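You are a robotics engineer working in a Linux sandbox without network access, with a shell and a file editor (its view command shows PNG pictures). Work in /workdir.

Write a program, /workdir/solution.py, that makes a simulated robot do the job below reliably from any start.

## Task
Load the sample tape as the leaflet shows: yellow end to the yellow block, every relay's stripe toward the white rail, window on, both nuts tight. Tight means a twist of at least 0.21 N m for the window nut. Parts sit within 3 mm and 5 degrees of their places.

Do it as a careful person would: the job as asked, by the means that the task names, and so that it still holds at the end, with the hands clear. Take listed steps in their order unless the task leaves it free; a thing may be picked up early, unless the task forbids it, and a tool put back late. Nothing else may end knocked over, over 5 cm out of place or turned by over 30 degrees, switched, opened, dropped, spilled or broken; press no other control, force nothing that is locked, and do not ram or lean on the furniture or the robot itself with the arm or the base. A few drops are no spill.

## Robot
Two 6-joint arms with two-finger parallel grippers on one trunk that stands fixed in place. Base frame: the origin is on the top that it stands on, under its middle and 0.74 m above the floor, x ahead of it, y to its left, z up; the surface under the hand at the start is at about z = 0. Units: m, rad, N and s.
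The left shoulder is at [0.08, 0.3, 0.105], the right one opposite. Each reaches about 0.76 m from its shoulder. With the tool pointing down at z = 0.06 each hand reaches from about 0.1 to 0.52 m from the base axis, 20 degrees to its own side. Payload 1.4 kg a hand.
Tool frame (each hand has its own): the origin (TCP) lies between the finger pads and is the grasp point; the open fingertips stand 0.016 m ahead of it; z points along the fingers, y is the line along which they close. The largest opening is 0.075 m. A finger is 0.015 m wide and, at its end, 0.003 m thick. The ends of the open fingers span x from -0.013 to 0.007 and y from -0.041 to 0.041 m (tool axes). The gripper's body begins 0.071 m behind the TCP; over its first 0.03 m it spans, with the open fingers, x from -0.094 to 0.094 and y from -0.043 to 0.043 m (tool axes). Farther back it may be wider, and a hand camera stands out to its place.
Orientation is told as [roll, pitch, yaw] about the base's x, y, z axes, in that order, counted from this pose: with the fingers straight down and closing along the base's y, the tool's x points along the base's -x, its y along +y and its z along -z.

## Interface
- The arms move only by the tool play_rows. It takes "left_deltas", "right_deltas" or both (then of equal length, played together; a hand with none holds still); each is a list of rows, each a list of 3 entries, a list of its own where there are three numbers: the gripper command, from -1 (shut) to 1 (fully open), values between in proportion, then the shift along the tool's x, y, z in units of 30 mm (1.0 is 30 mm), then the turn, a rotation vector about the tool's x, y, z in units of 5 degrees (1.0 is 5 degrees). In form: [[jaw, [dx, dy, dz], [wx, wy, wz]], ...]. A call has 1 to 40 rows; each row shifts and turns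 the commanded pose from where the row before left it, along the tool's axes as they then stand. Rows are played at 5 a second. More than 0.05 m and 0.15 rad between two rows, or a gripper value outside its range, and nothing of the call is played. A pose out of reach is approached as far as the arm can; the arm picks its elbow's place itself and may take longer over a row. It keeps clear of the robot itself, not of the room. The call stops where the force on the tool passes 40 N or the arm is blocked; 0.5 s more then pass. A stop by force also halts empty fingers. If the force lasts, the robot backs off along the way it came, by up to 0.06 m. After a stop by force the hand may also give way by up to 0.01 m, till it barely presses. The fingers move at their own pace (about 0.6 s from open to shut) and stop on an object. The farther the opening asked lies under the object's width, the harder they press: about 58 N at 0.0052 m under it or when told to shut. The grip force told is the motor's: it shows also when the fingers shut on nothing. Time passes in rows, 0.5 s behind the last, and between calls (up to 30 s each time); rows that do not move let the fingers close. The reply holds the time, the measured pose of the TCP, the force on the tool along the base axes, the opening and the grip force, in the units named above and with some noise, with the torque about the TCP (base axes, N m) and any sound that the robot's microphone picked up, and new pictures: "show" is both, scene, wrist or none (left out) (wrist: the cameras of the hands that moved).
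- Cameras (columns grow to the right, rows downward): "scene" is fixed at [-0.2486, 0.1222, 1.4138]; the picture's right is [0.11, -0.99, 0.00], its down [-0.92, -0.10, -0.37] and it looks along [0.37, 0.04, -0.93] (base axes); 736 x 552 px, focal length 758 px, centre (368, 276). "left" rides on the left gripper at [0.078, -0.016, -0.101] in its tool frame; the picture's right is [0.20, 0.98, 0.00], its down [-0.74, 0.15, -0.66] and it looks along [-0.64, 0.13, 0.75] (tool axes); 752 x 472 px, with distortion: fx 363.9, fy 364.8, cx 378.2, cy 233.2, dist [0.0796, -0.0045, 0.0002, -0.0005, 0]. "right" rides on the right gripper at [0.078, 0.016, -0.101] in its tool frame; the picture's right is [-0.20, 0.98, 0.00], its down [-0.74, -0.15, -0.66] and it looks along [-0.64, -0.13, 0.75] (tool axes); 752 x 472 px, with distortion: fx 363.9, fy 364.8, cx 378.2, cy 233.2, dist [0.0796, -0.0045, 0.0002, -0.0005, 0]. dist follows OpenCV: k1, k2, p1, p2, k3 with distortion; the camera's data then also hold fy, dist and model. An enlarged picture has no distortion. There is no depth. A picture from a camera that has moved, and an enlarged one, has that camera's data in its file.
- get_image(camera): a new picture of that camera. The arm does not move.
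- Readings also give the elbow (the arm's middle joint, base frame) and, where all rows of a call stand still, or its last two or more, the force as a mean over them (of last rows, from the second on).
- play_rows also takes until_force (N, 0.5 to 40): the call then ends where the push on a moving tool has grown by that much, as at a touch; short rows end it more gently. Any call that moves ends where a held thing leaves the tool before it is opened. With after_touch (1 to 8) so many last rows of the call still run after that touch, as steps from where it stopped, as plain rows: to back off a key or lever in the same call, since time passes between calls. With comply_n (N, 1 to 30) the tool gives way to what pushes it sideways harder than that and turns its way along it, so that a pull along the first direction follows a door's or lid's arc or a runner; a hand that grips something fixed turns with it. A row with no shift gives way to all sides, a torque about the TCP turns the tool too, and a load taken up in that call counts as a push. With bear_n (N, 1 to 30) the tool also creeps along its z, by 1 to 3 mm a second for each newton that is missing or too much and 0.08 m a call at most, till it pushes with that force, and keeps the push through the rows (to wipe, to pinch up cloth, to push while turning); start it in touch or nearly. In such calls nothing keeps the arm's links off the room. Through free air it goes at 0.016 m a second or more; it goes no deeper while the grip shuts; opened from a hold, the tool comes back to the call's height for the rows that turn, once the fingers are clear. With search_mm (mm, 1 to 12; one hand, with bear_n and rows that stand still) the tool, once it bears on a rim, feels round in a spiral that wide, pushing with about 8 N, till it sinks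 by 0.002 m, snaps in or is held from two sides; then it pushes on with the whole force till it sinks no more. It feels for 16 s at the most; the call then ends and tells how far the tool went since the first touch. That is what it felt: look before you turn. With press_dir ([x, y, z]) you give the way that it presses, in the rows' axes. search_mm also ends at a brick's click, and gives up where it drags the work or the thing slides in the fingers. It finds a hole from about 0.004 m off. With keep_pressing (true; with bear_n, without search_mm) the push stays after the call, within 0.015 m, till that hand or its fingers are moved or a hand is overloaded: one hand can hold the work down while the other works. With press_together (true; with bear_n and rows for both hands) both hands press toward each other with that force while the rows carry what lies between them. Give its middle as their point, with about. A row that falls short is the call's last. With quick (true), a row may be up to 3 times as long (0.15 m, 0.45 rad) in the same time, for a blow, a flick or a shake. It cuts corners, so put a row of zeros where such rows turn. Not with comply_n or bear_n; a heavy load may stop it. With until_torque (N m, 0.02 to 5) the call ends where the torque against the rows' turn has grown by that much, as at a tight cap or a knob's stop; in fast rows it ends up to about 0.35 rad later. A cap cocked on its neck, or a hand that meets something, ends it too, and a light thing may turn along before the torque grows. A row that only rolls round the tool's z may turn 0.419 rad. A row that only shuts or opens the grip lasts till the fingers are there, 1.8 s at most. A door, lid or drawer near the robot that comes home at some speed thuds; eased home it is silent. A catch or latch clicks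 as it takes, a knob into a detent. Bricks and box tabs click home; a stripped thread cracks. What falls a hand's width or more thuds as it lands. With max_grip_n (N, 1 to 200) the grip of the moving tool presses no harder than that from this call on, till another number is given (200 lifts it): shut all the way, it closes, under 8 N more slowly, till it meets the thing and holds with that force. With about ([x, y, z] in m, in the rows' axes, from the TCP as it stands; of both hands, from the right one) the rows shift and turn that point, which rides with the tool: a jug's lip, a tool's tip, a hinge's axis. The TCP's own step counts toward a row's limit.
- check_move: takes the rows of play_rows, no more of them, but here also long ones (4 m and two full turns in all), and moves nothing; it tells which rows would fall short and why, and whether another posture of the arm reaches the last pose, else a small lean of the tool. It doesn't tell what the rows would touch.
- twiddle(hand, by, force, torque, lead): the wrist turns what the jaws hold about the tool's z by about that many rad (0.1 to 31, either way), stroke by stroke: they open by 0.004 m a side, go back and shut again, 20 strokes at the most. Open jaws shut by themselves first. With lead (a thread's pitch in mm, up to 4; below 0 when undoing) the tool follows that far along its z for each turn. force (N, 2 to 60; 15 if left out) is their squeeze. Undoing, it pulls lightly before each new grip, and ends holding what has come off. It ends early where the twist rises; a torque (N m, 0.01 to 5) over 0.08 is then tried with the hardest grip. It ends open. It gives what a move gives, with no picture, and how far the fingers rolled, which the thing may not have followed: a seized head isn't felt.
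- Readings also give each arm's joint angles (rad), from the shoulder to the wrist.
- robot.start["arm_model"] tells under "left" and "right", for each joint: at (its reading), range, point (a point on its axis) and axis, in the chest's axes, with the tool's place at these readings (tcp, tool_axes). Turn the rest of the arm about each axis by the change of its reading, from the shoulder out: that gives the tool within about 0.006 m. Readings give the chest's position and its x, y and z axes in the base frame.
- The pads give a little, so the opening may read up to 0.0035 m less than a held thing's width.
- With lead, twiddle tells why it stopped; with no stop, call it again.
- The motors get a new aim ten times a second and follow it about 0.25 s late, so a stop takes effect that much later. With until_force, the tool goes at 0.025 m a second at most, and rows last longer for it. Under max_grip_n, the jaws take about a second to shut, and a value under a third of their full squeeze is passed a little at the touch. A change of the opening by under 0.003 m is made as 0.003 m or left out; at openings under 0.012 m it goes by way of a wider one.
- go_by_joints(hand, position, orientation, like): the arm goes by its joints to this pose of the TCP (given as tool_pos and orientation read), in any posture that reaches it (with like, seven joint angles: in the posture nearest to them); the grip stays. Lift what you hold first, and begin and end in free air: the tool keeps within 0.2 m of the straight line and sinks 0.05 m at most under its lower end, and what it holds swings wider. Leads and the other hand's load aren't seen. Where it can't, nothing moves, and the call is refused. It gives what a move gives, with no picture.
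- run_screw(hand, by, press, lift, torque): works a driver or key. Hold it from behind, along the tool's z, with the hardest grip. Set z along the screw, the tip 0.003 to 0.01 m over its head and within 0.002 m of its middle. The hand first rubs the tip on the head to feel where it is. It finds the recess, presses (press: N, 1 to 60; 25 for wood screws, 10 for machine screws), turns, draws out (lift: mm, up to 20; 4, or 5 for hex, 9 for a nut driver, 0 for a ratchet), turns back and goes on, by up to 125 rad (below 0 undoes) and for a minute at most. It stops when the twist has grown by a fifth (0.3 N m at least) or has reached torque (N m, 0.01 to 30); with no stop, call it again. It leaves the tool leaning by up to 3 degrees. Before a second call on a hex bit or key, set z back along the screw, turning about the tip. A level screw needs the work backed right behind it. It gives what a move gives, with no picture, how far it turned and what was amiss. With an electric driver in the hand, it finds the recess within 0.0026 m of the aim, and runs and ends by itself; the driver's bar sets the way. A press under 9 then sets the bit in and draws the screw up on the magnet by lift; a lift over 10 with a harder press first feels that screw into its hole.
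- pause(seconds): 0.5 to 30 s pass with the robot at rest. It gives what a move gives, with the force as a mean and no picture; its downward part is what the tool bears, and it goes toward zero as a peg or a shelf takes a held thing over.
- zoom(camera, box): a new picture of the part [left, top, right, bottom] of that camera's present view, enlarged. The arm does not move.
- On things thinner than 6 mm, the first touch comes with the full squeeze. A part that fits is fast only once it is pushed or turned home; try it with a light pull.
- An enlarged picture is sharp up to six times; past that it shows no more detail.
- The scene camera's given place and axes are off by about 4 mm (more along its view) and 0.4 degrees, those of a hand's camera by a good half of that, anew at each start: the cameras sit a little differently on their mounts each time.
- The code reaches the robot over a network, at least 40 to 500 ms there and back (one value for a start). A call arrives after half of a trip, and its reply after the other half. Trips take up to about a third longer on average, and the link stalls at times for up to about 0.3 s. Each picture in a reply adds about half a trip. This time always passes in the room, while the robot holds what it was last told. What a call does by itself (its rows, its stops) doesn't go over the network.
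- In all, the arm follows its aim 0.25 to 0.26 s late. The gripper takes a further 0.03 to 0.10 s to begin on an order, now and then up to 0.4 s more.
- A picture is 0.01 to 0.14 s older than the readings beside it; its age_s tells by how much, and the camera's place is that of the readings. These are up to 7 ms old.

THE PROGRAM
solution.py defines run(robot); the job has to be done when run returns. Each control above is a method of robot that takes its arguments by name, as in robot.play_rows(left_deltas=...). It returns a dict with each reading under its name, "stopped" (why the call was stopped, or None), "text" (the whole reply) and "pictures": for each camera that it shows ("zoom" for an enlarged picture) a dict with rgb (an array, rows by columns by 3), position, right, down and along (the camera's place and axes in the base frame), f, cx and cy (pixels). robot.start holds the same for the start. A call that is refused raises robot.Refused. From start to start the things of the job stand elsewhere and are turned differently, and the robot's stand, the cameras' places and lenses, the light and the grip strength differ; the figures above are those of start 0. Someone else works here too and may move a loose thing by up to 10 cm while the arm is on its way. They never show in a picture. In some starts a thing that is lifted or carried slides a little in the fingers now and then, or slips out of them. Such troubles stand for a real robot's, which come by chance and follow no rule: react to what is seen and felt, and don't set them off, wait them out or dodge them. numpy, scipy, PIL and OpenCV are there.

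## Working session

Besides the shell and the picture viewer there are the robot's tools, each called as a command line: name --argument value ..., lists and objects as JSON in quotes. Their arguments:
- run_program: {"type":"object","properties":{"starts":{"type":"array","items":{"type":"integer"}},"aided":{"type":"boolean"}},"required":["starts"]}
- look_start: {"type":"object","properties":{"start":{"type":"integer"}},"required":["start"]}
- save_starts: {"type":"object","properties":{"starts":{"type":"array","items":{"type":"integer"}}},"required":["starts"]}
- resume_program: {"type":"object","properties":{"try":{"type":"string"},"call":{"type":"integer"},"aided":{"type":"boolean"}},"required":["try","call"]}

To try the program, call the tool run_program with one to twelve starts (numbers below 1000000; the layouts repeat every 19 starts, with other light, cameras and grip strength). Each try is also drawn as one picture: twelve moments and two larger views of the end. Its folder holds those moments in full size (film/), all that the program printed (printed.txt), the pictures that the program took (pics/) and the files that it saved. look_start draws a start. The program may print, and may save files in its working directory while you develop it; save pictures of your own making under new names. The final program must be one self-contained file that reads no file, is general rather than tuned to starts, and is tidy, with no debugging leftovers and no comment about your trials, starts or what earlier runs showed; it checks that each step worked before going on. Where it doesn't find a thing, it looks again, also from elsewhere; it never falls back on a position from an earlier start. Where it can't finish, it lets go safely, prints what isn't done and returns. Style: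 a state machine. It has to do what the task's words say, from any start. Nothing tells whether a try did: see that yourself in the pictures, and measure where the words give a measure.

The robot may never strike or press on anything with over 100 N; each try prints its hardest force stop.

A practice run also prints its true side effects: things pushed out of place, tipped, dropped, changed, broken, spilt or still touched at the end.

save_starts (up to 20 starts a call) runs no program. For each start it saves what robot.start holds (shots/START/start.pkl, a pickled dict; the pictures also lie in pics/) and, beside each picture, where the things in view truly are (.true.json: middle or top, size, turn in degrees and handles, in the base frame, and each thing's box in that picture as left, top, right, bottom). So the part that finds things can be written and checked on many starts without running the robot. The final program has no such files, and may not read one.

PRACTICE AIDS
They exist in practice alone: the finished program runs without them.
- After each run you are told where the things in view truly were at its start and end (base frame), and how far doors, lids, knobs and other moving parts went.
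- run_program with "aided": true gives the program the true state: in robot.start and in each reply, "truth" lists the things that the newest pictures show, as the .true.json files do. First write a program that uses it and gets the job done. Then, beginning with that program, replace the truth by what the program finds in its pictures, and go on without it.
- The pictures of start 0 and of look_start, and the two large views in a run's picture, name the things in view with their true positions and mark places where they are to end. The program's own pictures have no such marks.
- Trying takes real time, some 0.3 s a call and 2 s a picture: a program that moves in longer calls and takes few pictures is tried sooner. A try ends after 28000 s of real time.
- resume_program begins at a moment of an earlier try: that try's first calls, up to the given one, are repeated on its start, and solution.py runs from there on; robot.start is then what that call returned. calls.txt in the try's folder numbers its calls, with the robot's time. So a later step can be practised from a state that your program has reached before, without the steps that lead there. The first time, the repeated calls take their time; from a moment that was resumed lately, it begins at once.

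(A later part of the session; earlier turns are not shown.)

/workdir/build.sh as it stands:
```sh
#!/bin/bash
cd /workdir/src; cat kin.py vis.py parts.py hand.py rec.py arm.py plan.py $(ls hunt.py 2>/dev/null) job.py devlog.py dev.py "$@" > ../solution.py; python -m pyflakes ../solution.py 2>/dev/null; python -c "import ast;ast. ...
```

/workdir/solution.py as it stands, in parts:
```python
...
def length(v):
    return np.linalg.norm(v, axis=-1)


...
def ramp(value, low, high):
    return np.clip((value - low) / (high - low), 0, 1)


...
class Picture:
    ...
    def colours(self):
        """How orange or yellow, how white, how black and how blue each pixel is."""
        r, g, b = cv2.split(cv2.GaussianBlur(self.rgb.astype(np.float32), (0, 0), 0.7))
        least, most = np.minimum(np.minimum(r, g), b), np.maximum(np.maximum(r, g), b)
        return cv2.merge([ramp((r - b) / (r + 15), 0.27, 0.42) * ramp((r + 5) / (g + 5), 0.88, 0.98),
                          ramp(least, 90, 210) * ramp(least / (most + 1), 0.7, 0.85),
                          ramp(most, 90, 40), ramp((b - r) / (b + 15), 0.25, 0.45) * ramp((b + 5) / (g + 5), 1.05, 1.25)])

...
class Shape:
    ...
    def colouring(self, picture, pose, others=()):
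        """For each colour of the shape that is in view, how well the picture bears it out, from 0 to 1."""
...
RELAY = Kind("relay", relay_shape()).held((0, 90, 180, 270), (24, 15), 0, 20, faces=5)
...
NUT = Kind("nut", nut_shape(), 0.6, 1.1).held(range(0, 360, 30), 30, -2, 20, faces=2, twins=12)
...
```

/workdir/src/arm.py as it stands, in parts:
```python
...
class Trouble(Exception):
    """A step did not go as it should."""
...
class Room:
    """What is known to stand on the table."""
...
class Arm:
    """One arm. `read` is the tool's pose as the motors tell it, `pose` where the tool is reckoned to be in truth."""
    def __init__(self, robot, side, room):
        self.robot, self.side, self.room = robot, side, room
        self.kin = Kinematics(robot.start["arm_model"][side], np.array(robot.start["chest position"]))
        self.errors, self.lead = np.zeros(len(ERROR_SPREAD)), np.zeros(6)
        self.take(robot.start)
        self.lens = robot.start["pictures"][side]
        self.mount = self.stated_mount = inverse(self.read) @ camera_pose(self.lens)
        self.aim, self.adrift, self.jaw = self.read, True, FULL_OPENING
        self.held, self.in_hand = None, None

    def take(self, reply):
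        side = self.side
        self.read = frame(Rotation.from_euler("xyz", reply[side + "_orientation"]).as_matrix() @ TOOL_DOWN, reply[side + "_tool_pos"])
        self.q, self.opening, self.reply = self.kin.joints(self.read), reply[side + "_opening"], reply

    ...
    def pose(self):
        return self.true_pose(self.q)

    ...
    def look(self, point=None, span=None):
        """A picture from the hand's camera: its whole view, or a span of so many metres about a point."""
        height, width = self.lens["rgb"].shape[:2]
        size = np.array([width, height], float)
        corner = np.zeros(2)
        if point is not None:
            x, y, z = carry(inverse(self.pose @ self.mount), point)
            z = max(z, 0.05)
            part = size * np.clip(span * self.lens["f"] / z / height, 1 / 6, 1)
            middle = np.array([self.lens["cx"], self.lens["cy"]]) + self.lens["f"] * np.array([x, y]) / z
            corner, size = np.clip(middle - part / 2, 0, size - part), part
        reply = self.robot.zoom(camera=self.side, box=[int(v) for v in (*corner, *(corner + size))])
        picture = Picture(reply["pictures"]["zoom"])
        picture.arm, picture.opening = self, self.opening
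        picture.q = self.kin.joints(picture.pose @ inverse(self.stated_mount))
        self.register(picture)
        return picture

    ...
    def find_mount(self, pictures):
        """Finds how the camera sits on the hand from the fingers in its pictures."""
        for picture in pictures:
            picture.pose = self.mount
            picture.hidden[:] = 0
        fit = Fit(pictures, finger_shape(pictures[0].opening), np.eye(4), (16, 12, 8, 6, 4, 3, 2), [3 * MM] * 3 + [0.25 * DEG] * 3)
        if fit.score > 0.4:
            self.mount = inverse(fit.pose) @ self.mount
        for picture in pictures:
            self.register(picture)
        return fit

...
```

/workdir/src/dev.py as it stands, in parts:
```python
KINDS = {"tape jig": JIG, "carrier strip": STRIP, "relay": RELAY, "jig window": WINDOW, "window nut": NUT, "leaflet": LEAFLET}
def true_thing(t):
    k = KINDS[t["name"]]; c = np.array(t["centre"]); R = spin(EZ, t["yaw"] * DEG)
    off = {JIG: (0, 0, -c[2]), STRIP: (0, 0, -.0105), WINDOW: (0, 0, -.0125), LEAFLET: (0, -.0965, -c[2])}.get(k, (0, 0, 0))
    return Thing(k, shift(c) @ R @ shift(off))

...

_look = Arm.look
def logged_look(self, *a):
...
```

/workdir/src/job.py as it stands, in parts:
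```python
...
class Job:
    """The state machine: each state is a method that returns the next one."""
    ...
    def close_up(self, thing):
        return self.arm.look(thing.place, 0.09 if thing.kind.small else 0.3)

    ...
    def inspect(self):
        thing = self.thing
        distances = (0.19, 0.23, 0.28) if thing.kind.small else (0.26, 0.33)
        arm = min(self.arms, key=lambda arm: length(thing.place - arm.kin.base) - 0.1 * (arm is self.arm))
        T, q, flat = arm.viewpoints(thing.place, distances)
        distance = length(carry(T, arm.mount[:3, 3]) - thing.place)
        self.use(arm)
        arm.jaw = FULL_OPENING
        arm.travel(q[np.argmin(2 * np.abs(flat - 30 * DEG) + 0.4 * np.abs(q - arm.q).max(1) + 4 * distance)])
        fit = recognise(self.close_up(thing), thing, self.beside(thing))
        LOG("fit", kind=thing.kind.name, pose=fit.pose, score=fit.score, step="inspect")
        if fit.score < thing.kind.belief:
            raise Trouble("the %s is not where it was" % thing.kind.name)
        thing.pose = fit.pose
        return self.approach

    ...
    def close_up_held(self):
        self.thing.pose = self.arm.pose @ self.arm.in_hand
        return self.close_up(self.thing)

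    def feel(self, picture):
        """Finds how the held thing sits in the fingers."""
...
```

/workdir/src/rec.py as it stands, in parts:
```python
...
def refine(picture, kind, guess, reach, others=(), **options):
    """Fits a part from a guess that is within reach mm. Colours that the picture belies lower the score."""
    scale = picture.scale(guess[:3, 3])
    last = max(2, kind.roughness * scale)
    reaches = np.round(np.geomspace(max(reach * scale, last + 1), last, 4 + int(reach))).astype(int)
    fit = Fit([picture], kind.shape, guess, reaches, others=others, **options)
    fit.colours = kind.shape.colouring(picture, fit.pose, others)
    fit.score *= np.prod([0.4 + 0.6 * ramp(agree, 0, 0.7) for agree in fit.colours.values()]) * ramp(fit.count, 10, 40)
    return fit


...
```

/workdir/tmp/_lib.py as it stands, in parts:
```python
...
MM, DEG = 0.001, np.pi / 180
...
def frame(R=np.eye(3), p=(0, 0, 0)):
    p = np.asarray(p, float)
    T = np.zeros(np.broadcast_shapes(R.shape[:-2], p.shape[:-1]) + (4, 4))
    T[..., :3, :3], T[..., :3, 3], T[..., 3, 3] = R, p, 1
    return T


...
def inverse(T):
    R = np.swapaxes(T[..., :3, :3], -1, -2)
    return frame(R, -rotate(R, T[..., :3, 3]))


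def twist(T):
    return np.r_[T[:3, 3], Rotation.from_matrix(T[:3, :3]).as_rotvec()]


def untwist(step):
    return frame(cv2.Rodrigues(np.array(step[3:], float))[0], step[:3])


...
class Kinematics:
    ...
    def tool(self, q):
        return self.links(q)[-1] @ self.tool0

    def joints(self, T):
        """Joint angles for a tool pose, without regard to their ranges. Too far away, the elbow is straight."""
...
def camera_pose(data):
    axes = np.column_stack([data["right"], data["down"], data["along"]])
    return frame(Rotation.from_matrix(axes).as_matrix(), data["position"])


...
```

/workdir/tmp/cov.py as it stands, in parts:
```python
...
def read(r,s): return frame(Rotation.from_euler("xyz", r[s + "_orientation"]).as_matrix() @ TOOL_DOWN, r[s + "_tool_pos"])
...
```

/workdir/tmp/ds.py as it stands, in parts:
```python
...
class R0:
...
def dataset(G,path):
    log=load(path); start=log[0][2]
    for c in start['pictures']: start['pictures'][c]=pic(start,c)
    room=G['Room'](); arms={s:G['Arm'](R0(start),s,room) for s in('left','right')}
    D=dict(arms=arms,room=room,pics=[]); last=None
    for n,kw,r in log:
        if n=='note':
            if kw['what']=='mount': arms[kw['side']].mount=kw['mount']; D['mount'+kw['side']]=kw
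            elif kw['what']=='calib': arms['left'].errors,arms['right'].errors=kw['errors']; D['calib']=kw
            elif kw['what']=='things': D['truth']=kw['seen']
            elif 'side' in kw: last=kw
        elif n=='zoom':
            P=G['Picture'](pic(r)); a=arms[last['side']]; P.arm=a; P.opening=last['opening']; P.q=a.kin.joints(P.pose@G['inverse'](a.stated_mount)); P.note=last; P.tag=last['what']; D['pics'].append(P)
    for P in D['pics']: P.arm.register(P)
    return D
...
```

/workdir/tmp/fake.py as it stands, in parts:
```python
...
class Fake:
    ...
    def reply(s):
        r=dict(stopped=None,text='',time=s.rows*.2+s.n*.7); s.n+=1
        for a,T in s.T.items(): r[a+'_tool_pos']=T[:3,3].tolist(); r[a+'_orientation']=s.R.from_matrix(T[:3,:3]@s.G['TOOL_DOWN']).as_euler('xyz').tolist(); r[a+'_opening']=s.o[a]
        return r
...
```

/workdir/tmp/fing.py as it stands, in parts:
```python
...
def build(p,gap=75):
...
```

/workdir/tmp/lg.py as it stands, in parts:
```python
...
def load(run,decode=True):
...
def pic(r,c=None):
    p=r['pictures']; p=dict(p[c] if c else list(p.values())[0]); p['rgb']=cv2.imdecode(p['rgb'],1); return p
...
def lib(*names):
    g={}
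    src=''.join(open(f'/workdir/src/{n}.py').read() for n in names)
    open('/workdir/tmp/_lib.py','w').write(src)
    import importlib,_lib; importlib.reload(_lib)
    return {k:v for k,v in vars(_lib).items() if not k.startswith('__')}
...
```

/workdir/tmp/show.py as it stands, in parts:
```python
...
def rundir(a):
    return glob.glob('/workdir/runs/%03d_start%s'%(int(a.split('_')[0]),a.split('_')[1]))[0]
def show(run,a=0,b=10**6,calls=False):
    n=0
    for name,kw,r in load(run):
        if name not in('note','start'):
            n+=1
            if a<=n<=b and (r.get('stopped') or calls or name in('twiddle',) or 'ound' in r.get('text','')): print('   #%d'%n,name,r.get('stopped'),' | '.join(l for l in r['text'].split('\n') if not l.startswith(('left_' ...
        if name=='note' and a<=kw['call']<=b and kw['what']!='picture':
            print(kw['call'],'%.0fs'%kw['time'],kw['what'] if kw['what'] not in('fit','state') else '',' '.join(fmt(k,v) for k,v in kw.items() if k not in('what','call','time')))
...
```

View /workdir/tmp/a.png

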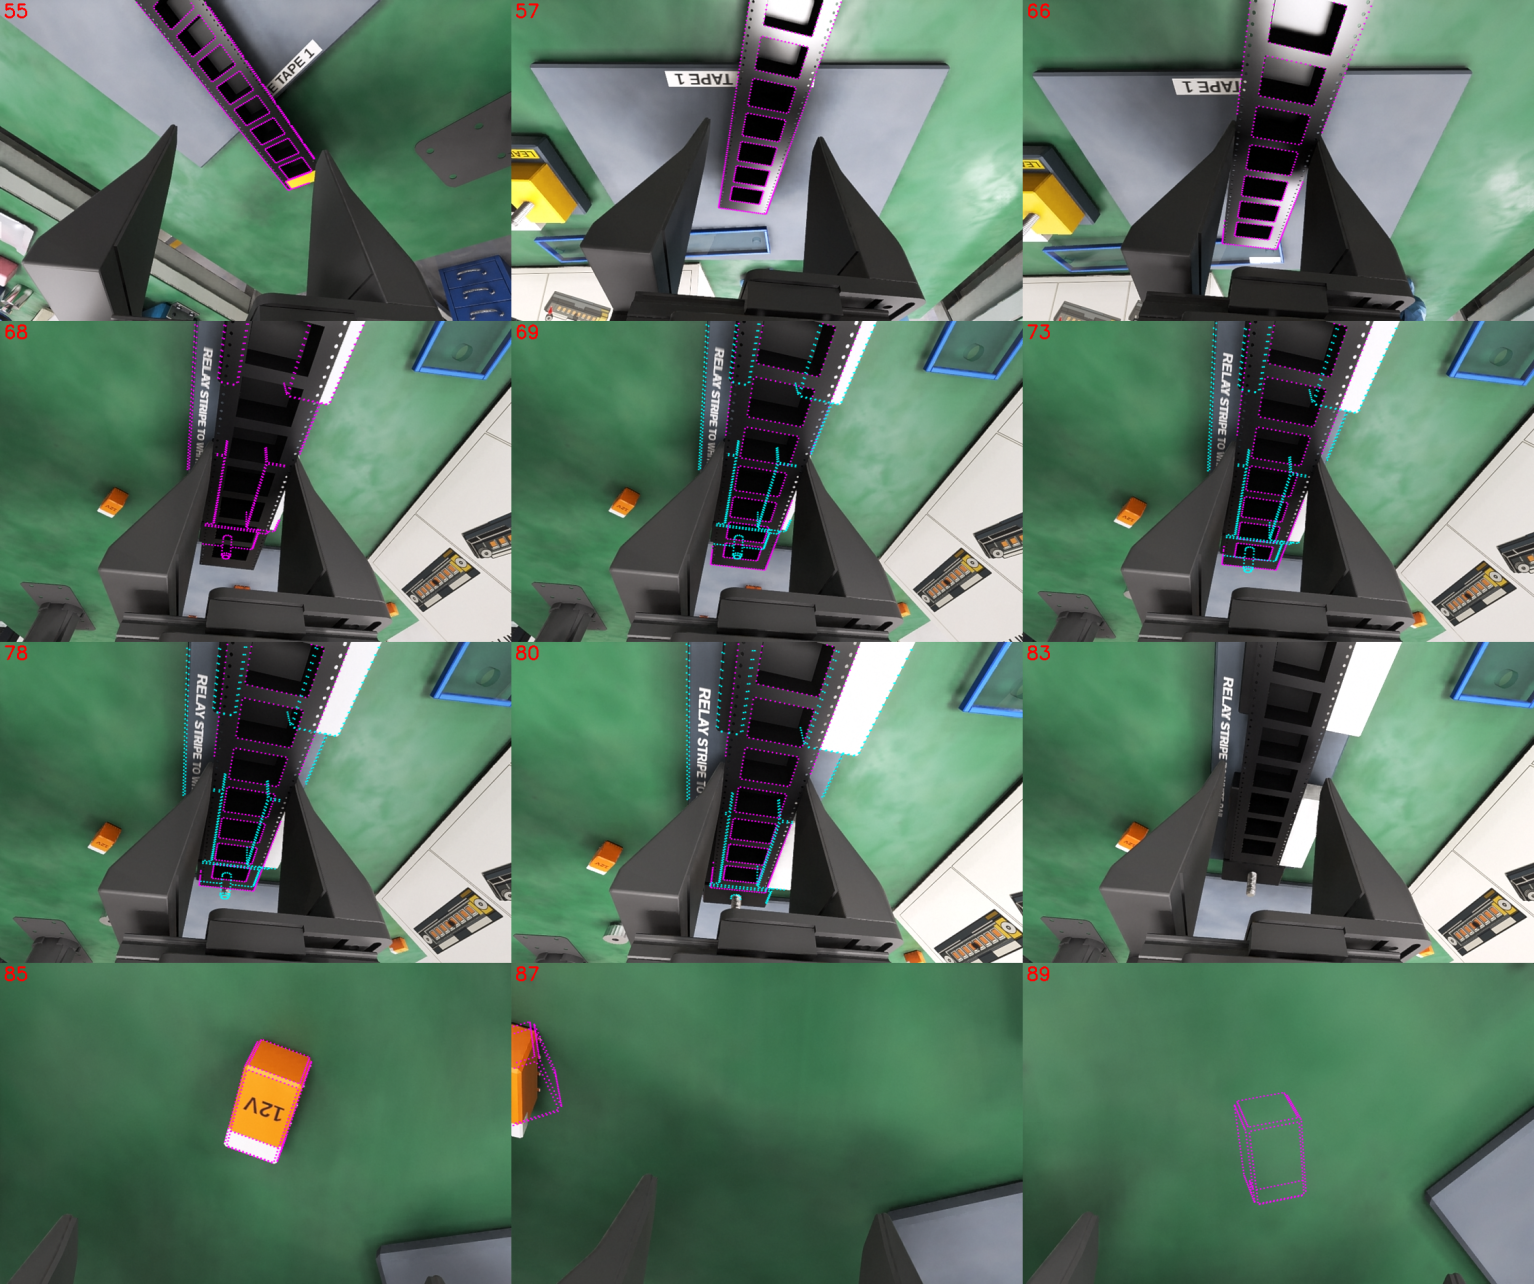

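```bash
cd /workdir/tmp; cat > a11.py <<'E'
from show import *
G=lib('kin','vis','parts','hand','rec','arm'); globals().update(G)
np.set_printoptions(precision=2,suppress=True,linewidth=200)
from ds import R0
def trace(run,side,a,b):
    log=load(rundir(run)); st=log[0][2]
    for c in st['pictures']: st['pictures'][c]=pic(st,c)
    arm=Arm(R0(st),side,Room()); aim=arm.read; n=0
    for name,kw,r in log:
        if name in('note','start'):
            if kw.get('what')=='picture' and a<=n<=b: print(n,'  pic',arm.kin.tool(kw['q'])[:3,3]*1000,' '*22,kw['q']/DEG)
            continue
        n+=1
        for j,d,w in kw.get(side+'_deltas',[]): aim=aim@untwist(np.r_[np.array(d)*.03,np.array(w)*5*DEG])
        if side+'_tool_pos' in r:
            arm.take(r)
            if a<=n<=b: print(n,'aim',aim[:3,3]*1000,'lag',(arm.read-aim)[:3,3]*1000,'q',arm.q/DEG,'dq',(arm.q-arm.kin.joints(aim))/DEG,np.array(r[side+'_contact_force']))
if __name__=='__main__': trace(sys.argv[1],sys.argv[2],int(sys.argv[3]),int(sys.argv[4]))
E
python a11.py 11_10 right 66 104; python show.py -p 11_0 57,59,63,73,75,76
```

```text
66   pic [ 156.26   66.     60.71]                        [ 69.57  26.02  86.85  66.66  91.89  76.5 ]
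67 aim [ 262.59 -130.8    86.53] lag [ 1.21 -0.6   3.77] q [ 45.64   5.1  107.04  67.58  88.91 -45.06] dq [-0.1  -0.31 -0.53  0.51  0.31  0.13] [ 0.3  0.4  0.5]
68   pic [ 263.87 -133.68   90.09]                        [ 45.35   4.9  107.32  67.64  88.98 -45.3 ]
69   pic [ 263.86 -133.79   89.98]                        [ 45.34   4.9  107.36  67.62  88.98 -45.31]
70 aim [ 261.55 -131.78   73.33] lag [ 1.35 -0.72  1.07] q [ 45.65   5.05 110.73  63.54  88.99 -44.93] dq [-0.26  0.3  -0.54  0.49  0.08 -0.07] [ 1.2  0.9 -0.4]
71 aim [ 260.39 -131.15   73.33] lag [ 1.21 -1.65  0.07] q [ 45.81   5.05 110.98  63.52  88.99 -45.  ] dq [-0.35  0.38 -0.37  0.49  0.08 -0.39] [ 1.3  0.7 -0.6]
72 aim [ 260.34 -130.29   73.33] lag [ 0.96 -2.21  0.07] q [ 45.93   5.09 110.95  63.55  89.03 -44.94] dq [-0.36  0.29 -0.26  0.51  0.12 -0.46] [ 0.8 -0.2  0.5]
73   pic [ 261.09 -134.57   73.36]                        [ 45.68   4.81 111.27  63.59  89.05 -45.18]
74 aim [ 259.75 -129.23   68.59] lag [ 2.85 -1.17  3.41] q [ 46.03   5.   111.29  62.57  89.04 -44.83] dq [-0.51 -0.17 -0.62  0.53  0.09 -0.46] [ 0.7  0.8  0.8]
75 aim [ 258.31 -129.5    65.66] lag [ 2.59 -1.3   3.34] q [ 46.21   5.07 111.94  62.14  88.99 -44.83] dq [-0.46 -0.2  -0.57  0.55  0.14 -0.53] [-0.3 -1.   0.7]
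76 aim [ 258.31 -129.5    65.66] lag [ 2.59 -1.3   3.34] q [ 46.21   5.07 111.94  62.14  88.99 -44.83] dq [-0.42 -0.21 -0.56  0.55  0.19 -0.59] [ 0.4 -0.2  0.1]
77 aim [ 258.31 -129.5    65.66] lag [ 2.49 -1.3   3.24] q [ 46.22   5.06 111.97  62.11  89.   -44.81] dq [-0.36 -0.22 -0.51  0.53  0.24 -0.64] [-0.9 -0.4  0.7]
78   pic [ 260.92 -132.61   68.96]                        [ 46.01   4.94 112.12  62.24  89.08 -44.98]
79 aim [ 258.23 -129.16   65.43] lag [ 2.77 -0.64  3.27] q [ 46.38   5.18 111.89  61.99  89.08 -44.71] dq [-0.27 -0.21 -0.54  0.39  0.32 -0.51] [ 1.2 -0.2  0.6]
80 aim [ 258.12 -129.66   65.43] lag [ 2.98 -0.44  3.17] q [ 46.22   5.24 111.84  62.07  88.92 -44.7 ] dq [-0.31 -0.17 -0.57  0.34  0.28 -0.44] [ 0.3  0.7  0.1]
81   pic [ 260.76 -132.23   68.5 ]                        [ 45.98   4.99 112.15  62.14  88.93 -44.91]
82 aim [ 258.33 -130.32   65.26] lag [ 2.77 -0.18  3.04] q [ 46.16   5.19 111.96  61.99  88.91 -44.76] dq [-0.19 -0.13 -0.57  0.35  0.34 -0.48] [-0.1 -0.6  0.7]
83 aim [ 258.31 -130.78   65.26] lag [ 2.59  0.08  2.84] q [ 46.16   5.14 112.06  61.94  88.91 -44.75] dq [-0.13 -0.1  -0.55  0.31  0.34 -0.42] [-0.9  0.3  0.1]
84   pic [ 260.79 -132.73   68.23]                        [ 45.9    5.   112.21  62.13  88.93 -44.92]
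85 aim [ 258.56 -131.1    65.42] lag [ 1.64 -0.1   1.98] q [ 46.06   5.13 112.23  61.9   88.71 -44.64] dq [-0.1   0.03 -0.48  0.37  0.22 -0.26] [ 1.3  1.3  0.6]
86 aim [ 259.52 -131.26   65.42] lag [ 0.78 -0.04  1.48] q [ 46.03   5.15 112.32  61.79  88.71 -44.66] dq [-0.02  0.14 -0.47  0.45  0.14 -0.12] [ 0.8  0.7  0.5]
87 aim [ 260.41 -131.32   65.42] lag [ 0.49 -0.18  0.28] q [ 46.02   5.19 112.57  61.42  88.87 -44.79] dq [ 0.05  0.26 -0.29  0.29  0.23 -0.1 ] [-0.2  0.7  0.5]
88 aim [ 260.81 -131.19   67.64] lag [-0.11 -0.51 -1.84] q [ 46.     5.16 112.58  61.49  88.83 -44.81] dq [ 0.11  0.4   0.07 -0.02  0.25 -0.08] [ 0.3  0.2 -0.9]
89   pic [ 260.3  -133.74   65.8 ]                        [ 45.78   4.9  112.88  61.56  88.86 -44.97]
90 aim [ 260.88 -131.82   67.83] lag [-0.08  0.12 -2.03] q [ 45.98   5.18 112.56  61.49  88.83 -44.82] dq [ 0.19  0.56 -0.05 -0.03  0.26  0.11] [ 0.3  0.2 -0.2]
91 aim [ 261.41 -132.07   70.14] lag [-1.11  0.07 -4.14] q [ 45.99   5.16 112.54  61.64  88.79 -44.82] dq [ 0.32  0.81  0.2  -0.2   0.26  0.31] [-0.5 -0.3 -1.1]
92 aim [ 262.37 -132.07   72.28] lag [-1.27 -0.63 -4.68] q [ 45.79   4.84 112.49  61.73  88.83 -44.9 ] dq [ 0.25  0.75  0.4  -0.31  0.3   0.42] [-0.1 -0.4 -0.6]
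93 aim [ 262.65 -131.47   72.28] lag [-1.45 -1.23 -4.58] q [ 45.75   4.73 112.56  61.65  88.79 -44.93] dq [ 0.17  0.6   0.53 -0.34  0.3   0.52] [-0.5  1.5 -0.6]
94   pic [ 260.73 -134.62   67.54]                        [ 45.59   4.56 112.82  61.75  88.86 -45.04]
95 aim [ 262.65 -131.24   71.95] lag [-1.35 -1.36 -4.25] q [ 45.75   4.76 112.53  61.65  88.79 -44.93] dq [ 0.14  0.52  0.53 -0.32  0.29  0.44] [-0.4 -0.4 -0.7]
96 aim [ 262.76 -130.52   71.95] lag [-1.46 -1.98 -4.15] q [ 45.76   4.79 112.48  61.67  88.79 -44.82] dq [ 0.04  0.36  0.68 -0.38  0.28  0.59] [ 0.8  0.3 -1.5]
97 aim [ 262.87 -129.88   71.95] lag [-0.87 -1.62 -2.95] q [ 45.82   4.8  112.17  61.81  88.79 -45.03] dq [ 0.01  0.22  0.52 -0.32  0.28  0.5 ] [-0.7 -1.6 -0.5]
98 aim [ 262.36 -130.1    71.95] lag [-0.56 -1.2  -2.85] q [ 45.92   4.73 112.23  61.75  88.87 -44.93] dq [ 0.06  0.05  0.66 -0.59  0.35  0.55] [-0.2 -1.  -0.3]
99   pic [ 261.77 -133.56   69.02]                        [ 45.62   4.55 112.46  61.89  88.86 -45.27]
100 aim [ 262.16 -130.09   72.38] lag [-0.26 -1.11 -3.28] q [ 45.92   4.76 112.19  61.75  88.87 -44.93] dq [-0.02  0.22  0.58 -0.58  0.26  0.51] [ 0.1 -0.1 -1. ]
101 aim [ 261.57 -130.55   72.38] lag [ 0.33 -0.65 -3.18] q [ 45.91   4.71 112.22  61.74  88.83 -45.  ] dq [-0.07  0.14  0.61 -0.78  0.21  0.44] [ 0.5  0.3 -0.6]
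102 aim [ 260.97 -131.01   72.38] lag [ 0.23 -0.69 -3.28] q [ 45.93   4.78 112.19  61.98  88.79 -45.16] dq [-0.09  0.14  0.62 -0.75  0.12  0.22] [ 1.2  1.2 -0.2]
103 aim [ 260.97 -131.01   72.38] lag [-0.27 -1.19 -3.18] q [ 45.93   4.77 112.19  62.15  88.79 -45.16] dq [-0.12  0.12  0.64 -0.57  0.03  0.02] [-0.8 -1.  -1. ]
104   pic [ 260.52 -134.19   69.1 ]                        [ 45.75   4.55 112.48  62.19  88.9  -45.29]
```

View /workdir/tmp/a.png

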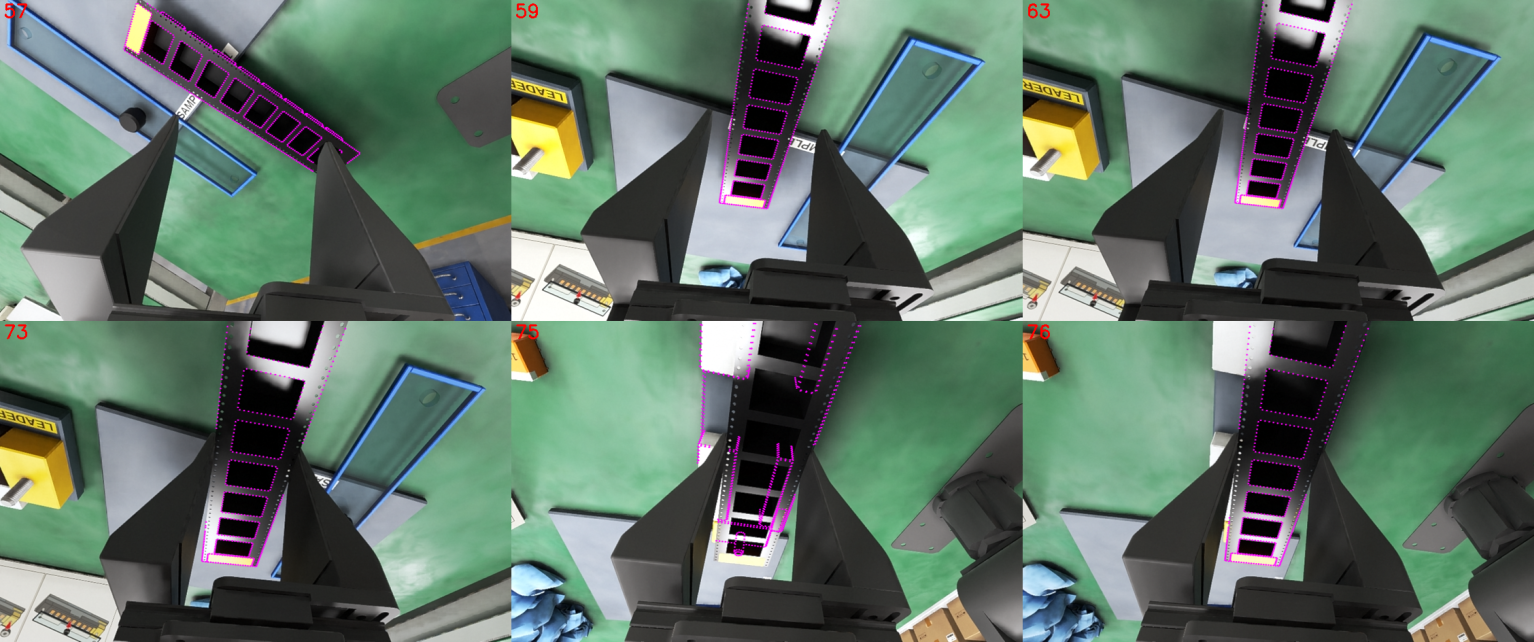

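```bash
cd /workdir/tmp; cat > a12.py <<'E'
from a11 import *
for run in ['11_0','11_10','11_12','10_3','10_5','10_15']:
    log=load(rundir(run)); st=log[0][2]
    for c in st['pictures']: st['pictures'][c]=pic(st,c)
    arms={s:Arm(R0(st),s,Room()) for s in('left','right')}; D={'left':[],'right':[]}
    for name,kw,r in log[1:]:
        if 'left_tool_pos' in r:
            for a in arms.values(): a.take(r)
        if name=='zoom':
            a=arms[kw['camera']]; D[a.side].append(twist(inverse(a.read)@camera_pose(r['pictures']['zoom'])@inverse(a.stated_mount))*([1000]*3+[1/DEG]*3))
    for s in D: print(run,s,np.mean(D[s],0),np.std(D[s],0), st['pictures'][s].get('age_s'))
print({k:v for k,v in st['pictures']['left'].items() if k!='rgb'}); print([{k:v for k,v in r['pictures']['zoom'].items() if k!='rgb'} for n,kw,r in log if n=='zoom'][0])
print(np.array(D['left'])[:12])
E
python a12.py
```

```text
11_0 left [-0.36  0.31 -0.34 -0.11 -0.05 -0.04] [ 0.46  0.32  0.22  0.07  0.07  0.06] 0.019
11_0 right [-1.16  0.75 -0.38 -0.04 -0.11  0.02] [ 0.57  0.58  0.26  0.08  0.07  0.06] 0.021
11_10 left [-0.16  1.09 -0.08 -0.08  0.07 -0.06] [ 0.35  0.53  0.34  0.08  0.06  0.06] 0.041
11_10 right [ 1.35  0.88  0.02 -0.09  0.08  0.01] [ 1.01  0.99  0.38  0.06  0.09  0.04] 0.02
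11_12 left [-0.2  -0.5  -0.02  0.06 -0.15 -0.02] [ 0.65  0.43  0.28  0.12  0.1   0.07] 0.026
11_12 right [-1.19 -1.27 -0.21  0.12 -0.16  0.14] [ 1.12  0.45  0.5   0.05  0.11  0.05] 0.038
10_3 left [ 0.65  0.25  0.28  0.04  0.05  0.01] [ 0.37  0.35  0.17  0.06  0.07  0.05] 0.018
10_3 right [ 1.29 -1.    0.52 -0.01  0.08  0.03] [ 0.86  1.19  0.48  0.09  0.07  0.04] 0.042
10_5 left [-0.12 -0.3  -0.17 -0.02  0.   -0.04] [ 0.25  0.19  0.13  0.03  0.03  0.05] 0.099
10_5 right [-0.46 -0.38 -0.23 -0.02  0.06  0.03] [ 0.55  0.44  0.29  0.05  0.03  0.02] 0.097
10_15 left [-0.7   0.05 -0.28  0.07 -0.11  0.04] [ 0.48  0.52  0.17  0.05  0.05  0.05] 0.036
10_15 right [-0.42  1.26  0.04  0.04 -0.01 -0.02] [ 0.81  0.68  0.37  0.04  0.06  0.03] 0.03
{'position': array([ 0.32,  0.28,  0.21]), 'right': array([-0.21,  0.98, -0.  ]), 'down': array([ 0.75,  0.16,  0.64]), 'along': array([ 0.63,  0.13, -0.77]), 'f': 363.9, 'cx': 378.2, 'cy': 233.2, 'fy': 364.8, 'dist': array([ 0.08, -0.  ,  0.  , -0.  ,  0.  ]), 'model': 'radial', 'age_s': 0.036}
{'position': array([ 0.23,  0.53,  0.43]), 'right': array([ 0.29, -0.95, -0.14]), 'down': array([-0.95, -0.3 ,  0.06]), 'along': array([-0.1 ,  0.12, -0.99]), 'f': 375.7, 'cx': 377.3, 'cy': 233.1, 'age_s': 0.031}
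[[-1.54 -0.28 -0.42  0.06 -0.14  0.11]
 [-1.6   0.83 -0.16  0.09 -0.13  0.02]
 [-1.14  0.29 -0.6   0.08 -0.16  0.02]
 [-1.2   0.32 -0.66  0.08 -0.12 -0.01]
 [-0.54  0.65 -0.4   0.06 -0.13 -0.01]
 [-0.62  0.48 -0.2   0.04 -0.06  0.02]
 [-0.66 -0.41 -0.3   0.12 -0.15  0.06]
 [-0.64 -0.76 -0.36  0.16 -0.03  0.13]
 [-0.72 -0.59 -0.42  0.17 -0.12  0.  ]
 [-0.8  -0.46 -0.03  0.03 -0.09  0.11]
 [ 0.2  -0.77 -0.06  0.09  0.01 -0.05]
 [-0.58  0.06 -0.14 -0.   -0.1   0.1 ]]
```

```bash
cd /workdir/tmp; cat > a13.py <<'E'
from a11 import *
for run in ['11_10','11_12','10_3']:
    log=load(rundir(run)); st=log[0][2]
    for c in st['pictures']: st['pictures'][c]=pic(st,c)
    arms={s:Arm(R0(st),s,Room()) for s in('left','right')}; D={'left':[],'right':[]}
    for name,kw,r in log[1:]:
        if 'left_tool_pos' in r:
            for a in arms.values(): a.take(r)
        if name=='zoom':
            a=arms[kw['camera']]; D[a.side].append((a.read,camera_pose(r['pictures']['zoom']),a.kin.tool(np.array(a.reply[a.side+'_joint angles'])[a.kin.USED])))
    for s in D:
        a=arms[s]
        for which in (0,2):
            def res(x):
                out=[]
                for d in D[s]:
                    T=frame(untwist(x[:6])[:3,:3]@d[which][:3,:3],d[which][:3,3]+x[:3])
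                    out.append(twist(inverse(T)@d[1]@inverse(a.stated_mount@untwist(x[6:]))))
                return np.ravel(out)
            x=least_squares(res,np.zeros(12)).x; k=np.array([1000]*3+[1/DEG]*3)
            print(run,s,which,x[:6]*k,x[6:]*k,res(x).reshape(-1,6).std(0)*k)
E
python a13.py
```

```text
11_10 left 0 [-0.18 -0.67 -0.8  -0.07 -0.06  0.01] [ 0.51  0.78 -0.52  0.02  0.1   0.03] [ 0.09  0.25  0.28  0.06  0.03  0.04]
11_10 left 2 [ 0.07 -0.72 -0.37 -0.09 -0.05 -0.01] [ 0.59  0.75 -0.25  0.01  0.11  0.02] [ 0.16  0.22  0.24  0.03  0.04  0.06]
11_10 right 0 [ 0.83 -1.29  0.99 -0.1  -0.05  0.04] [ 0.77 -1.26  0.09  0.06  0.03  0.12] [ 0.13  0.14  0.16  0.03  0.04  0.04]
11_10 right 2 [ 1.06 -1.33  0.95 -0.1  -0.04 -0.03] [ 0.8  -1.25  0.09  0.06  0.07  0.05] [ 0.21  0.19  0.21  0.04  0.04  0.05]
11_12 left 0 [-0.14  0.5  -0.91  0.09  0.13 -0.06] [-0.49  0.2  -0.55 -0.15 -0.   -0.1 ] [ 0.2   0.21  0.18  0.04  0.03  0.04]
11_12 left 2 [ 0.05  0.65 -0.65  0.1   0.13 -0.05] [-0.43  0.09 -0.26 -0.17  0.   -0.1 ] [ 0.19  0.24  0.35  0.05  0.04  0.06]
11_12 right 0 [-1.31  0.52  1.02  0.06  0.13 -0.  ] [-0.3   0.28  1.66 -0.15 -0.07  0.04] [ 0.24  0.11  0.2   0.03  0.03  0.04]
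11_12 right 2 [-1.24  0.54  1.2   0.08  0.14 -0.04] [-0.41  0.01  1.83 -0.16 -0.07  0.01] [ 0.27  0.18  0.28  0.05  0.04  0.05]
10_3 left 0 [ 0.53 -0.14 -0.36  0.01 -0.07  0.08] [ 0.47 -0.24 -0.53  0.04 -0.05  0.06] [ 0.12  0.2   0.16  0.04  0.04  0.04]
10_3 left 2 [ 0.46 -0.16 -0.07  0.05 -0.11  0.06] [ 0.33 -0.37 -0.39  0.03 -0.01  0.04] [ 0.25  0.27  0.2   0.04  0.05  0.06]
10_3 right 0 [ 1.11  0.85  0.73  0.03 -0.08  0.05] [-1.46 -0.95  0.14  0.08 -0.06  0.04] [ 0.17  0.33  0.23  0.05  0.05  0.03]
10_3 right 2 [ 1.15  0.9   0.71  0.04 -0.08  0.03] [-1.39 -0.93  0.04  0.07 -0.06  0.02] [ 0.24  0.34  0.31  0.05  0.05  0.06]
```

```bash
cd /workdir
python - <<'E'
s=open('src/arm.py').read()
s=s.replace('''        picture.arm, picture.opening = self, self.opening
        picture.q = self.kin.joints(picture.pose @ inverse(self.stated_mount))
''','''        picture.arm, picture.q, picture.opening = self, self.q, self.opening
''')
s=s.replace("self.mount = self.stated_mount = inverse","self.mount = inverse")
open('src/arm.py','w').write(s)
s=open('src/rec.py').read()
s=s.replace('''    fit.colours = kind.shape.colouring(picture, fit.pose, others)
    fit.score *= np.prod([0.4 + 0.6 * ramp(agree, 0, 0.7) for agree in fit.colours.values()]) * ramp(fit.count, 10, 40)
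''','''    fit.score *= ramp(fit.count, 10, 40)
    if kind is RELAY:
        fit.score *= np.prod([0.4 + 0.6 * ramp(agree, 0, 0.7) for agree in kind.shape.colouring(picture, fit.pose, others).values()])
''')
open('src/rec.py','w').write(s)
s=open('src/job.py').read()
s=s.replace('''            raise Trouble("the %s is not where it was" % thing.kind.name)
        thing.pose = fit.pose
''','''            return self.search
        thing.pose = fit.pose
''')
s=s.replace('''        self.close_up(self.thing)
        return self.choose
''','''        self.close_up(self.thing)
        return self.tighten if self.thing.kind is NUT else self.choose
''')
open('src/job.py','w').write(s)
s=open('src/dev.py').read()
s=s.replace('''_look = Arm.look''','''def true_search(self):
    self.arm.look(); self.searches = getattr(self, "searches", 0) + 1
    c = [true_thing(t) for t in self.robot.truth if KINDS.get(t["name"]) is self.thing.kind]
    c = [t for t in c if all(length(o.place - t.place) > 0.02 for o in self.room.things if o is not self.thing)]
    if not c or self.searches > 4: raise Trouble("lost")
    self.thing.pose = min(c, key=lambda t: length(t.place - self.thing.place)).pose
    return self.inspect

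_look = Arm.look''')
open('src/dev.py','w').write(s)
s=open('tmp/ds.py').read()
s=s.replace("P.q=a.kin.joints(P.pose@G['inverse'](a.stated_mount))","P.q=a.kin.joints(P.pose@G['inverse'](stated[a.side]))").replace("    D=dict(arms","    stated={s:a.mount for s,a in arms.items()}\n    D=dict(arms")
open('tmp/ds.py','w').write(s)
E
cat > src/x1.py <<'E'
Job.survey = true_survey; Job.search = true_search
WANTED = lambda s: s.kind is not RELAY or s.name in ("relay 1", "relay 4", "relay 8")
def tighten(self):
    LOG("stop"); return None
Job.tighten = tighten
E
./build.sh x1.py
```

```text
(no output)
```

run_program --starts '[0,10,12,2]' --aided true

```text
start 0: the program ran to its end; ended at 159 s after 90 calls; force stops 0; side effects: w carrier is still touched; picture: runs/012_start0/film.png
truly, at the start (base frame, m): tape jig middle [0.289, 0.244, 0.029], turned -88.0 degrees; carrier strip middle [0.194, 0.507, 0.017], turned -171.0 degrees; relay middle [0.452, 0.246, 0.009], turned 6.0 degrees; relay middle [0.462, 0.1, 0.009], turned 103.0 degrees; relay middle [0.409, -0.258, 0.009], turned -9.0 degrees; relay middle [0.297, -0.176, 0.017], turned -4.0 degrees; relay middle [0.224, 0.07, 0.014], turned -2.0 degrees; relay middle [0.363, -0.042, 0.017], turned -94.0 degrees; relay middle [0.365, -0.108, 0.017], turned -166.0 degrees; relay middle [0.471, -0.015, 0.017], turned 173.0 degrees; jig window middle [0.261, 0.612, 0.021], turned 7.0 degrees; window nut middle [0.464, 0.193, 0.009], turned 117.0 degrees; window nut middle [0.291, -0.296, 0.009], turned -154.0 degrees; leaflet middle [0.607, 0.222, 0.133], turned -91.0 degrees; relay kit board middle [0.354, -0.075, 0.004], turned -88.0 degrees; window kit board middle [0.351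, 0.543, 0.004], turned -88.0 degrees
truly, at the end (base frame, m): tape jig middle [0.289, 0.244, 0.029], turned -88.0 degrees; carrier strip middle [0.295, 0.244, 0.049], turned -88.0 degrees; relay middle [0.452, 0.246, 0.009], turned 6.0 degrees; relay middle [0.462, 0.1, 0.009], turned 103.0 degrees; relay middle [0.409, -0.258, 0.009], turned -9.0 degrees; relay middle [0.297, -0.176, 0.017], turned -4.0 degrees; relay middle [0.224, 0.07, 0.014], turned -2.0 degrees; relay middle [0.363, -0.042, 0.017], turned -94.0 degrees; relay middle [0.365, -0.108, 0.017], turned -166.0 degrees; relay middle [0.471, -0.015, 0.017], turned 173.0 degrees; jig window middle [0.261, 0.612, 0.021], turned 7.0 degrees; window nut middle [0.464, 0.193, 0.009], turned 117.0 degrees; window nut middle [0.291, -0.296, 0.009], turned -154.0 degrees; leaflet middle [0.607, 0.222, 0.133], turned -91.0 degrees; window kit board middle [0.351, 0.543, 0.004], turned -88.0 degrees; relay kit board middle [0.354, -0.075, 0.004], turned -88.0 degrees
TROUBLE the strip is not seen in the fingers

start 10: the program ran to its end; ended at 183 s after 90 calls; force stops 0; side effects: w carrier is still touched; picture: runs/012_start10/film.png
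truly, at the start (base frame, m): tape jig middle [0.262, -0.129, 0.029], turned -91.0 degrees; carrier strip middle [0.155, 0.073, 0.017], turned 171.0 degrees; relay middle [0.397, -0.266, 0.009], turned -97.0 degrees; relay middle [0.327, -0.548, 0.017], turned -135.0 degrees; relay middle [0.432, -0.336, 0.008], turned -109.0 degrees; relay middle [0.225, -0.531, 0.017], turned -4.0 degrees; relay middle [0.402, -0.133, 0.009], turned -89.0 degrees; relay middle [0.291, -0.397, 0.017], turned -94.0 degrees; relay middle [0.293, -0.463, 0.017], turned -166.0 degrees; relay middle [0.168, -0.62, 0.009], turned -78.0 degrees; jig window middle [0.388, 0.26, 0.021], turned -91.0 degrees; window nut middle [0.072, -0.588, 0.009], turned 87.0 degrees; window nut middle [0.142, -0.426, 0.01], turned -147.0 degrees; anti-static t-shirt middle [0.552, 0.323, 0.044], its own corners (two of the hem, then the upper outer ends) [[0.458, 0.314, 0.004], [0.563, 0.342, 0.002], [0.471, 0.193, 0.012], [0.482, 0.382, 0.001]], the middle of its top edge [0.662, 0.29, 0.005], 12% lying open; window kit board middle [0.304, 0.178, 0.004], turned -90.0 degrees; relay kit board middle [0.282, -0.43, 0.004], turned -88.0 degrees
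truly, at the end (base frame, m): tape jig middle [0.262, -0.129, 0.029], turned -91.0 degrees; carrier strip middle [0.262, -0.129, 0.042], turned -91.0 degrees; relay middle [0.397, -0.266, 0.009], turned -97.0 degrees; relay middle [0.327, -0.548, 0.017], turned -135.0 degrees; relay middle [0.432, -0.336, 0.008], turned -109.0 degrees; relay middle [0.225, -0.531, 0.017], turned -4.0 degrees; relay middle [0.402, -0.133, 0.009], turned -89.0 degrees; relay middle [0.291, -0.397, 0.017], turned -94.0 degrees; relay middle [0.293, -0.463, 0.017], turned -166.0 degrees; relay middle [0.168, -0.62, 0.009], turned -78.0 degrees; jig window middle [0.388, 0.26, 0.021], turned -91.0 degrees; window nut middle [0.072, -0.588, 0.009], turned 87.0 degrees; window nut middle [0.142, -0.426, 0.01], turned -147.0 degrees; leaflet middle [0.55, -0.12, 0.133], turned -90.0 degrees; relay kit board middle [0.282, -0.43, 0.004], turned -88.0 degrees; window kit board middle [0.304, 0.178, 0.004], turned -90.0 degrees
truly, parts that move: heat sealer arm turns from 0 (shut) to 22 (open) degrees: -0 at the start, -0 to -0 on the way, -0 at the end
TROUBLE the strip is not seen in the fingers

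start 12: the program ran to its end; ended at 172 s after 98 calls; force stops 0; side effects: w carrier is still touched; picture: runs/012_start12/film.png
truly, at the start (base frame, m): tape jig middle [0.319, 0.144, 0.029], turned -91.0 degrees; carrier strip middle [0.239, 0.466, 0.019], turned -13.0 degrees; relay middle [0.199, 0.018, 0.009], turned 146.0 degrees; relay middle [0.238, -0.133, 0.017], turned -53.0 degrees; relay middle [0.412, -0.315, 0.017], turned -164.0 degrees; relay middle [0.285, -0.279, 0.017], turned -6.0 degrees; relay middle [0.421, 0.016, 0.009], turned 169.0 degrees; relay middle [0.355, -0.147, 0.017], turned -96.0 degrees; relay middle [0.355, -0.213, 0.017], turned -168.0 degrees; relay middle [0.623, -0.185, 0.009], turned 149.0 degrees; jig window middle [0.434, 0.331, 0.021], turned -85.0 degrees; window nut middle [0.532, -0.169, 0.009], turned -69.0 degrees; window nut middle [0.178, -0.149, 0.009], turned -4.0 degrees; relay kit board middle [0.345, -0.18, 0.004], turned -90.0 degrees; window kit board middle [0.346, 0.448, 0.004], turned -90.0 degrees; leaflet middle [0.598, 0.165, 0.133], turned -87.0 degrees
truly, at the end (base frame, m): tape jig middle [0.319, 0.144, 0.029], turned -91.0 degrees; carrier strip middle [0.322, 0.142, 0.041], turned -91.0 degrees; relay middle [0.199, 0.018, 0.009], turned 146.0 degrees; relay middle [0.238, -0.133, 0.017], turned -53.0 degrees; relay middle [0.412, -0.315, 0.017], turned -164.0 degrees; relay middle [0.285, -0.279, 0.017], turned -6.0 degrees; relay middle [0.355, -0.213, 0.017], turned -168.0 degrees; relay middle [0.623, -0.185, 0.009], turned 149.0 degrees; jig window middle [0.434, 0.331, 0.021], turned -85.0 degrees; window nut middle [0.532, -0.169, 0.009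], turned -69.0 degrees; window nut middle [0.178, -0.149, 0.009], turned -4.0 degrees; leaflet middle [0.598, 0.165, 0.133], turned -87.0 degrees; window kit board middle [0.346, 0.448, 0.004], turned -90.0 degrees; relay kit board middle [0.345, -0.18, 0.004], turned -90.0 degrees
TROUBLE the left arm stopped: stopped in row 6 (left hand): the held thing left the tool; the commanded pose is now the measured one

start 2: the program ran to its end; ended at 151 s after 57 calls; force stops 0; side effects: none; picture: runs/012_start2/film.png
truly, at the start (base frame, m): tape jig middle [0.29, 0.13, 0.029], turned -90.0 degrees; carrier strip middle [0.173, 0.416, 0.011], turned -81.0 degrees; relay middle [0.205, 0.115, 0.009], turned 68.0 degrees; relay middle [0.553, -0.238, 0.009], turned -26.0 degrees; relay middle [0.192, -0.248, 0.008], turned 40.0 degrees; relay middle [0.285, -0.279, 0.017], turned -6.0 degrees; relay middle [0.21, -0.018, 0.008], turned 85.0 degrees; relay middle [0.355, -0.147, 0.017], turned -96.0 degrees; relay middle [0.355, -0.213, 0.017], turned -168.0 degrees; relay middle [0.407, -0.305, 0.017], turned -134.0 degrees; jig window middle [0.389, 0.445, 0.021], turned -87.0 degrees; window nut middle [0.14, -0.135, 0.009], turned -60.0 degrees; window nut middle [0.297, -0.156, 0.017], turned -46.0 degrees; relay kit board middle [0.345, -0.18, 0.004], turned -90.0 degrees; window kit board middle [0.324, 0.465, 0.004], turned -77.0 degrees; leaflet middle [0.596, 0.118, 0.133], turned -90.0 degrees
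truly, at the end (base frame, m): tape jig middle [0.29, 0.13, 0.029], turned -90.0 degrees; carrier strip middle [0.173, 0.416, 0.011], turned -81.0 degrees; relay middle [0.205, 0.115, 0.009], turned 68.0 degrees; relay middle [0.553, -0.238, 0.009], turned -26.0 degrees; relay middle [0.192, -0.248, 0.008], turned 40.0 degrees; relay middle [0.285, -0.279, 0.017], turned -6.0 degrees; relay middle [0.21, -0.018, 0.008], turned 85.0 degrees; relay middle [0.355, -0.147, 0.017], turned -96.0 degrees; relay middle [0.355, -0.213, 0.017], turned -168.0 degrees; relay middle [0.407, -0.305, 0.017], turned -134.0 degrees; jig window middle [0.389, 0.445, 0.021], turned -87.0 degrees; window nut middle [0.14, -0.135, 0.009], turned -60.0 degrees; window nut middle [0.297, -0.156, 0.017], turned -46.0 degrees; window kit board middle [0.324, 0.465, 0.004], turned -77.0 degrees; relay kit board middle [0.345, -0.18, 0.004], turned -90.0 degrees
TROUBLE the left arm stopped: out of reach
```

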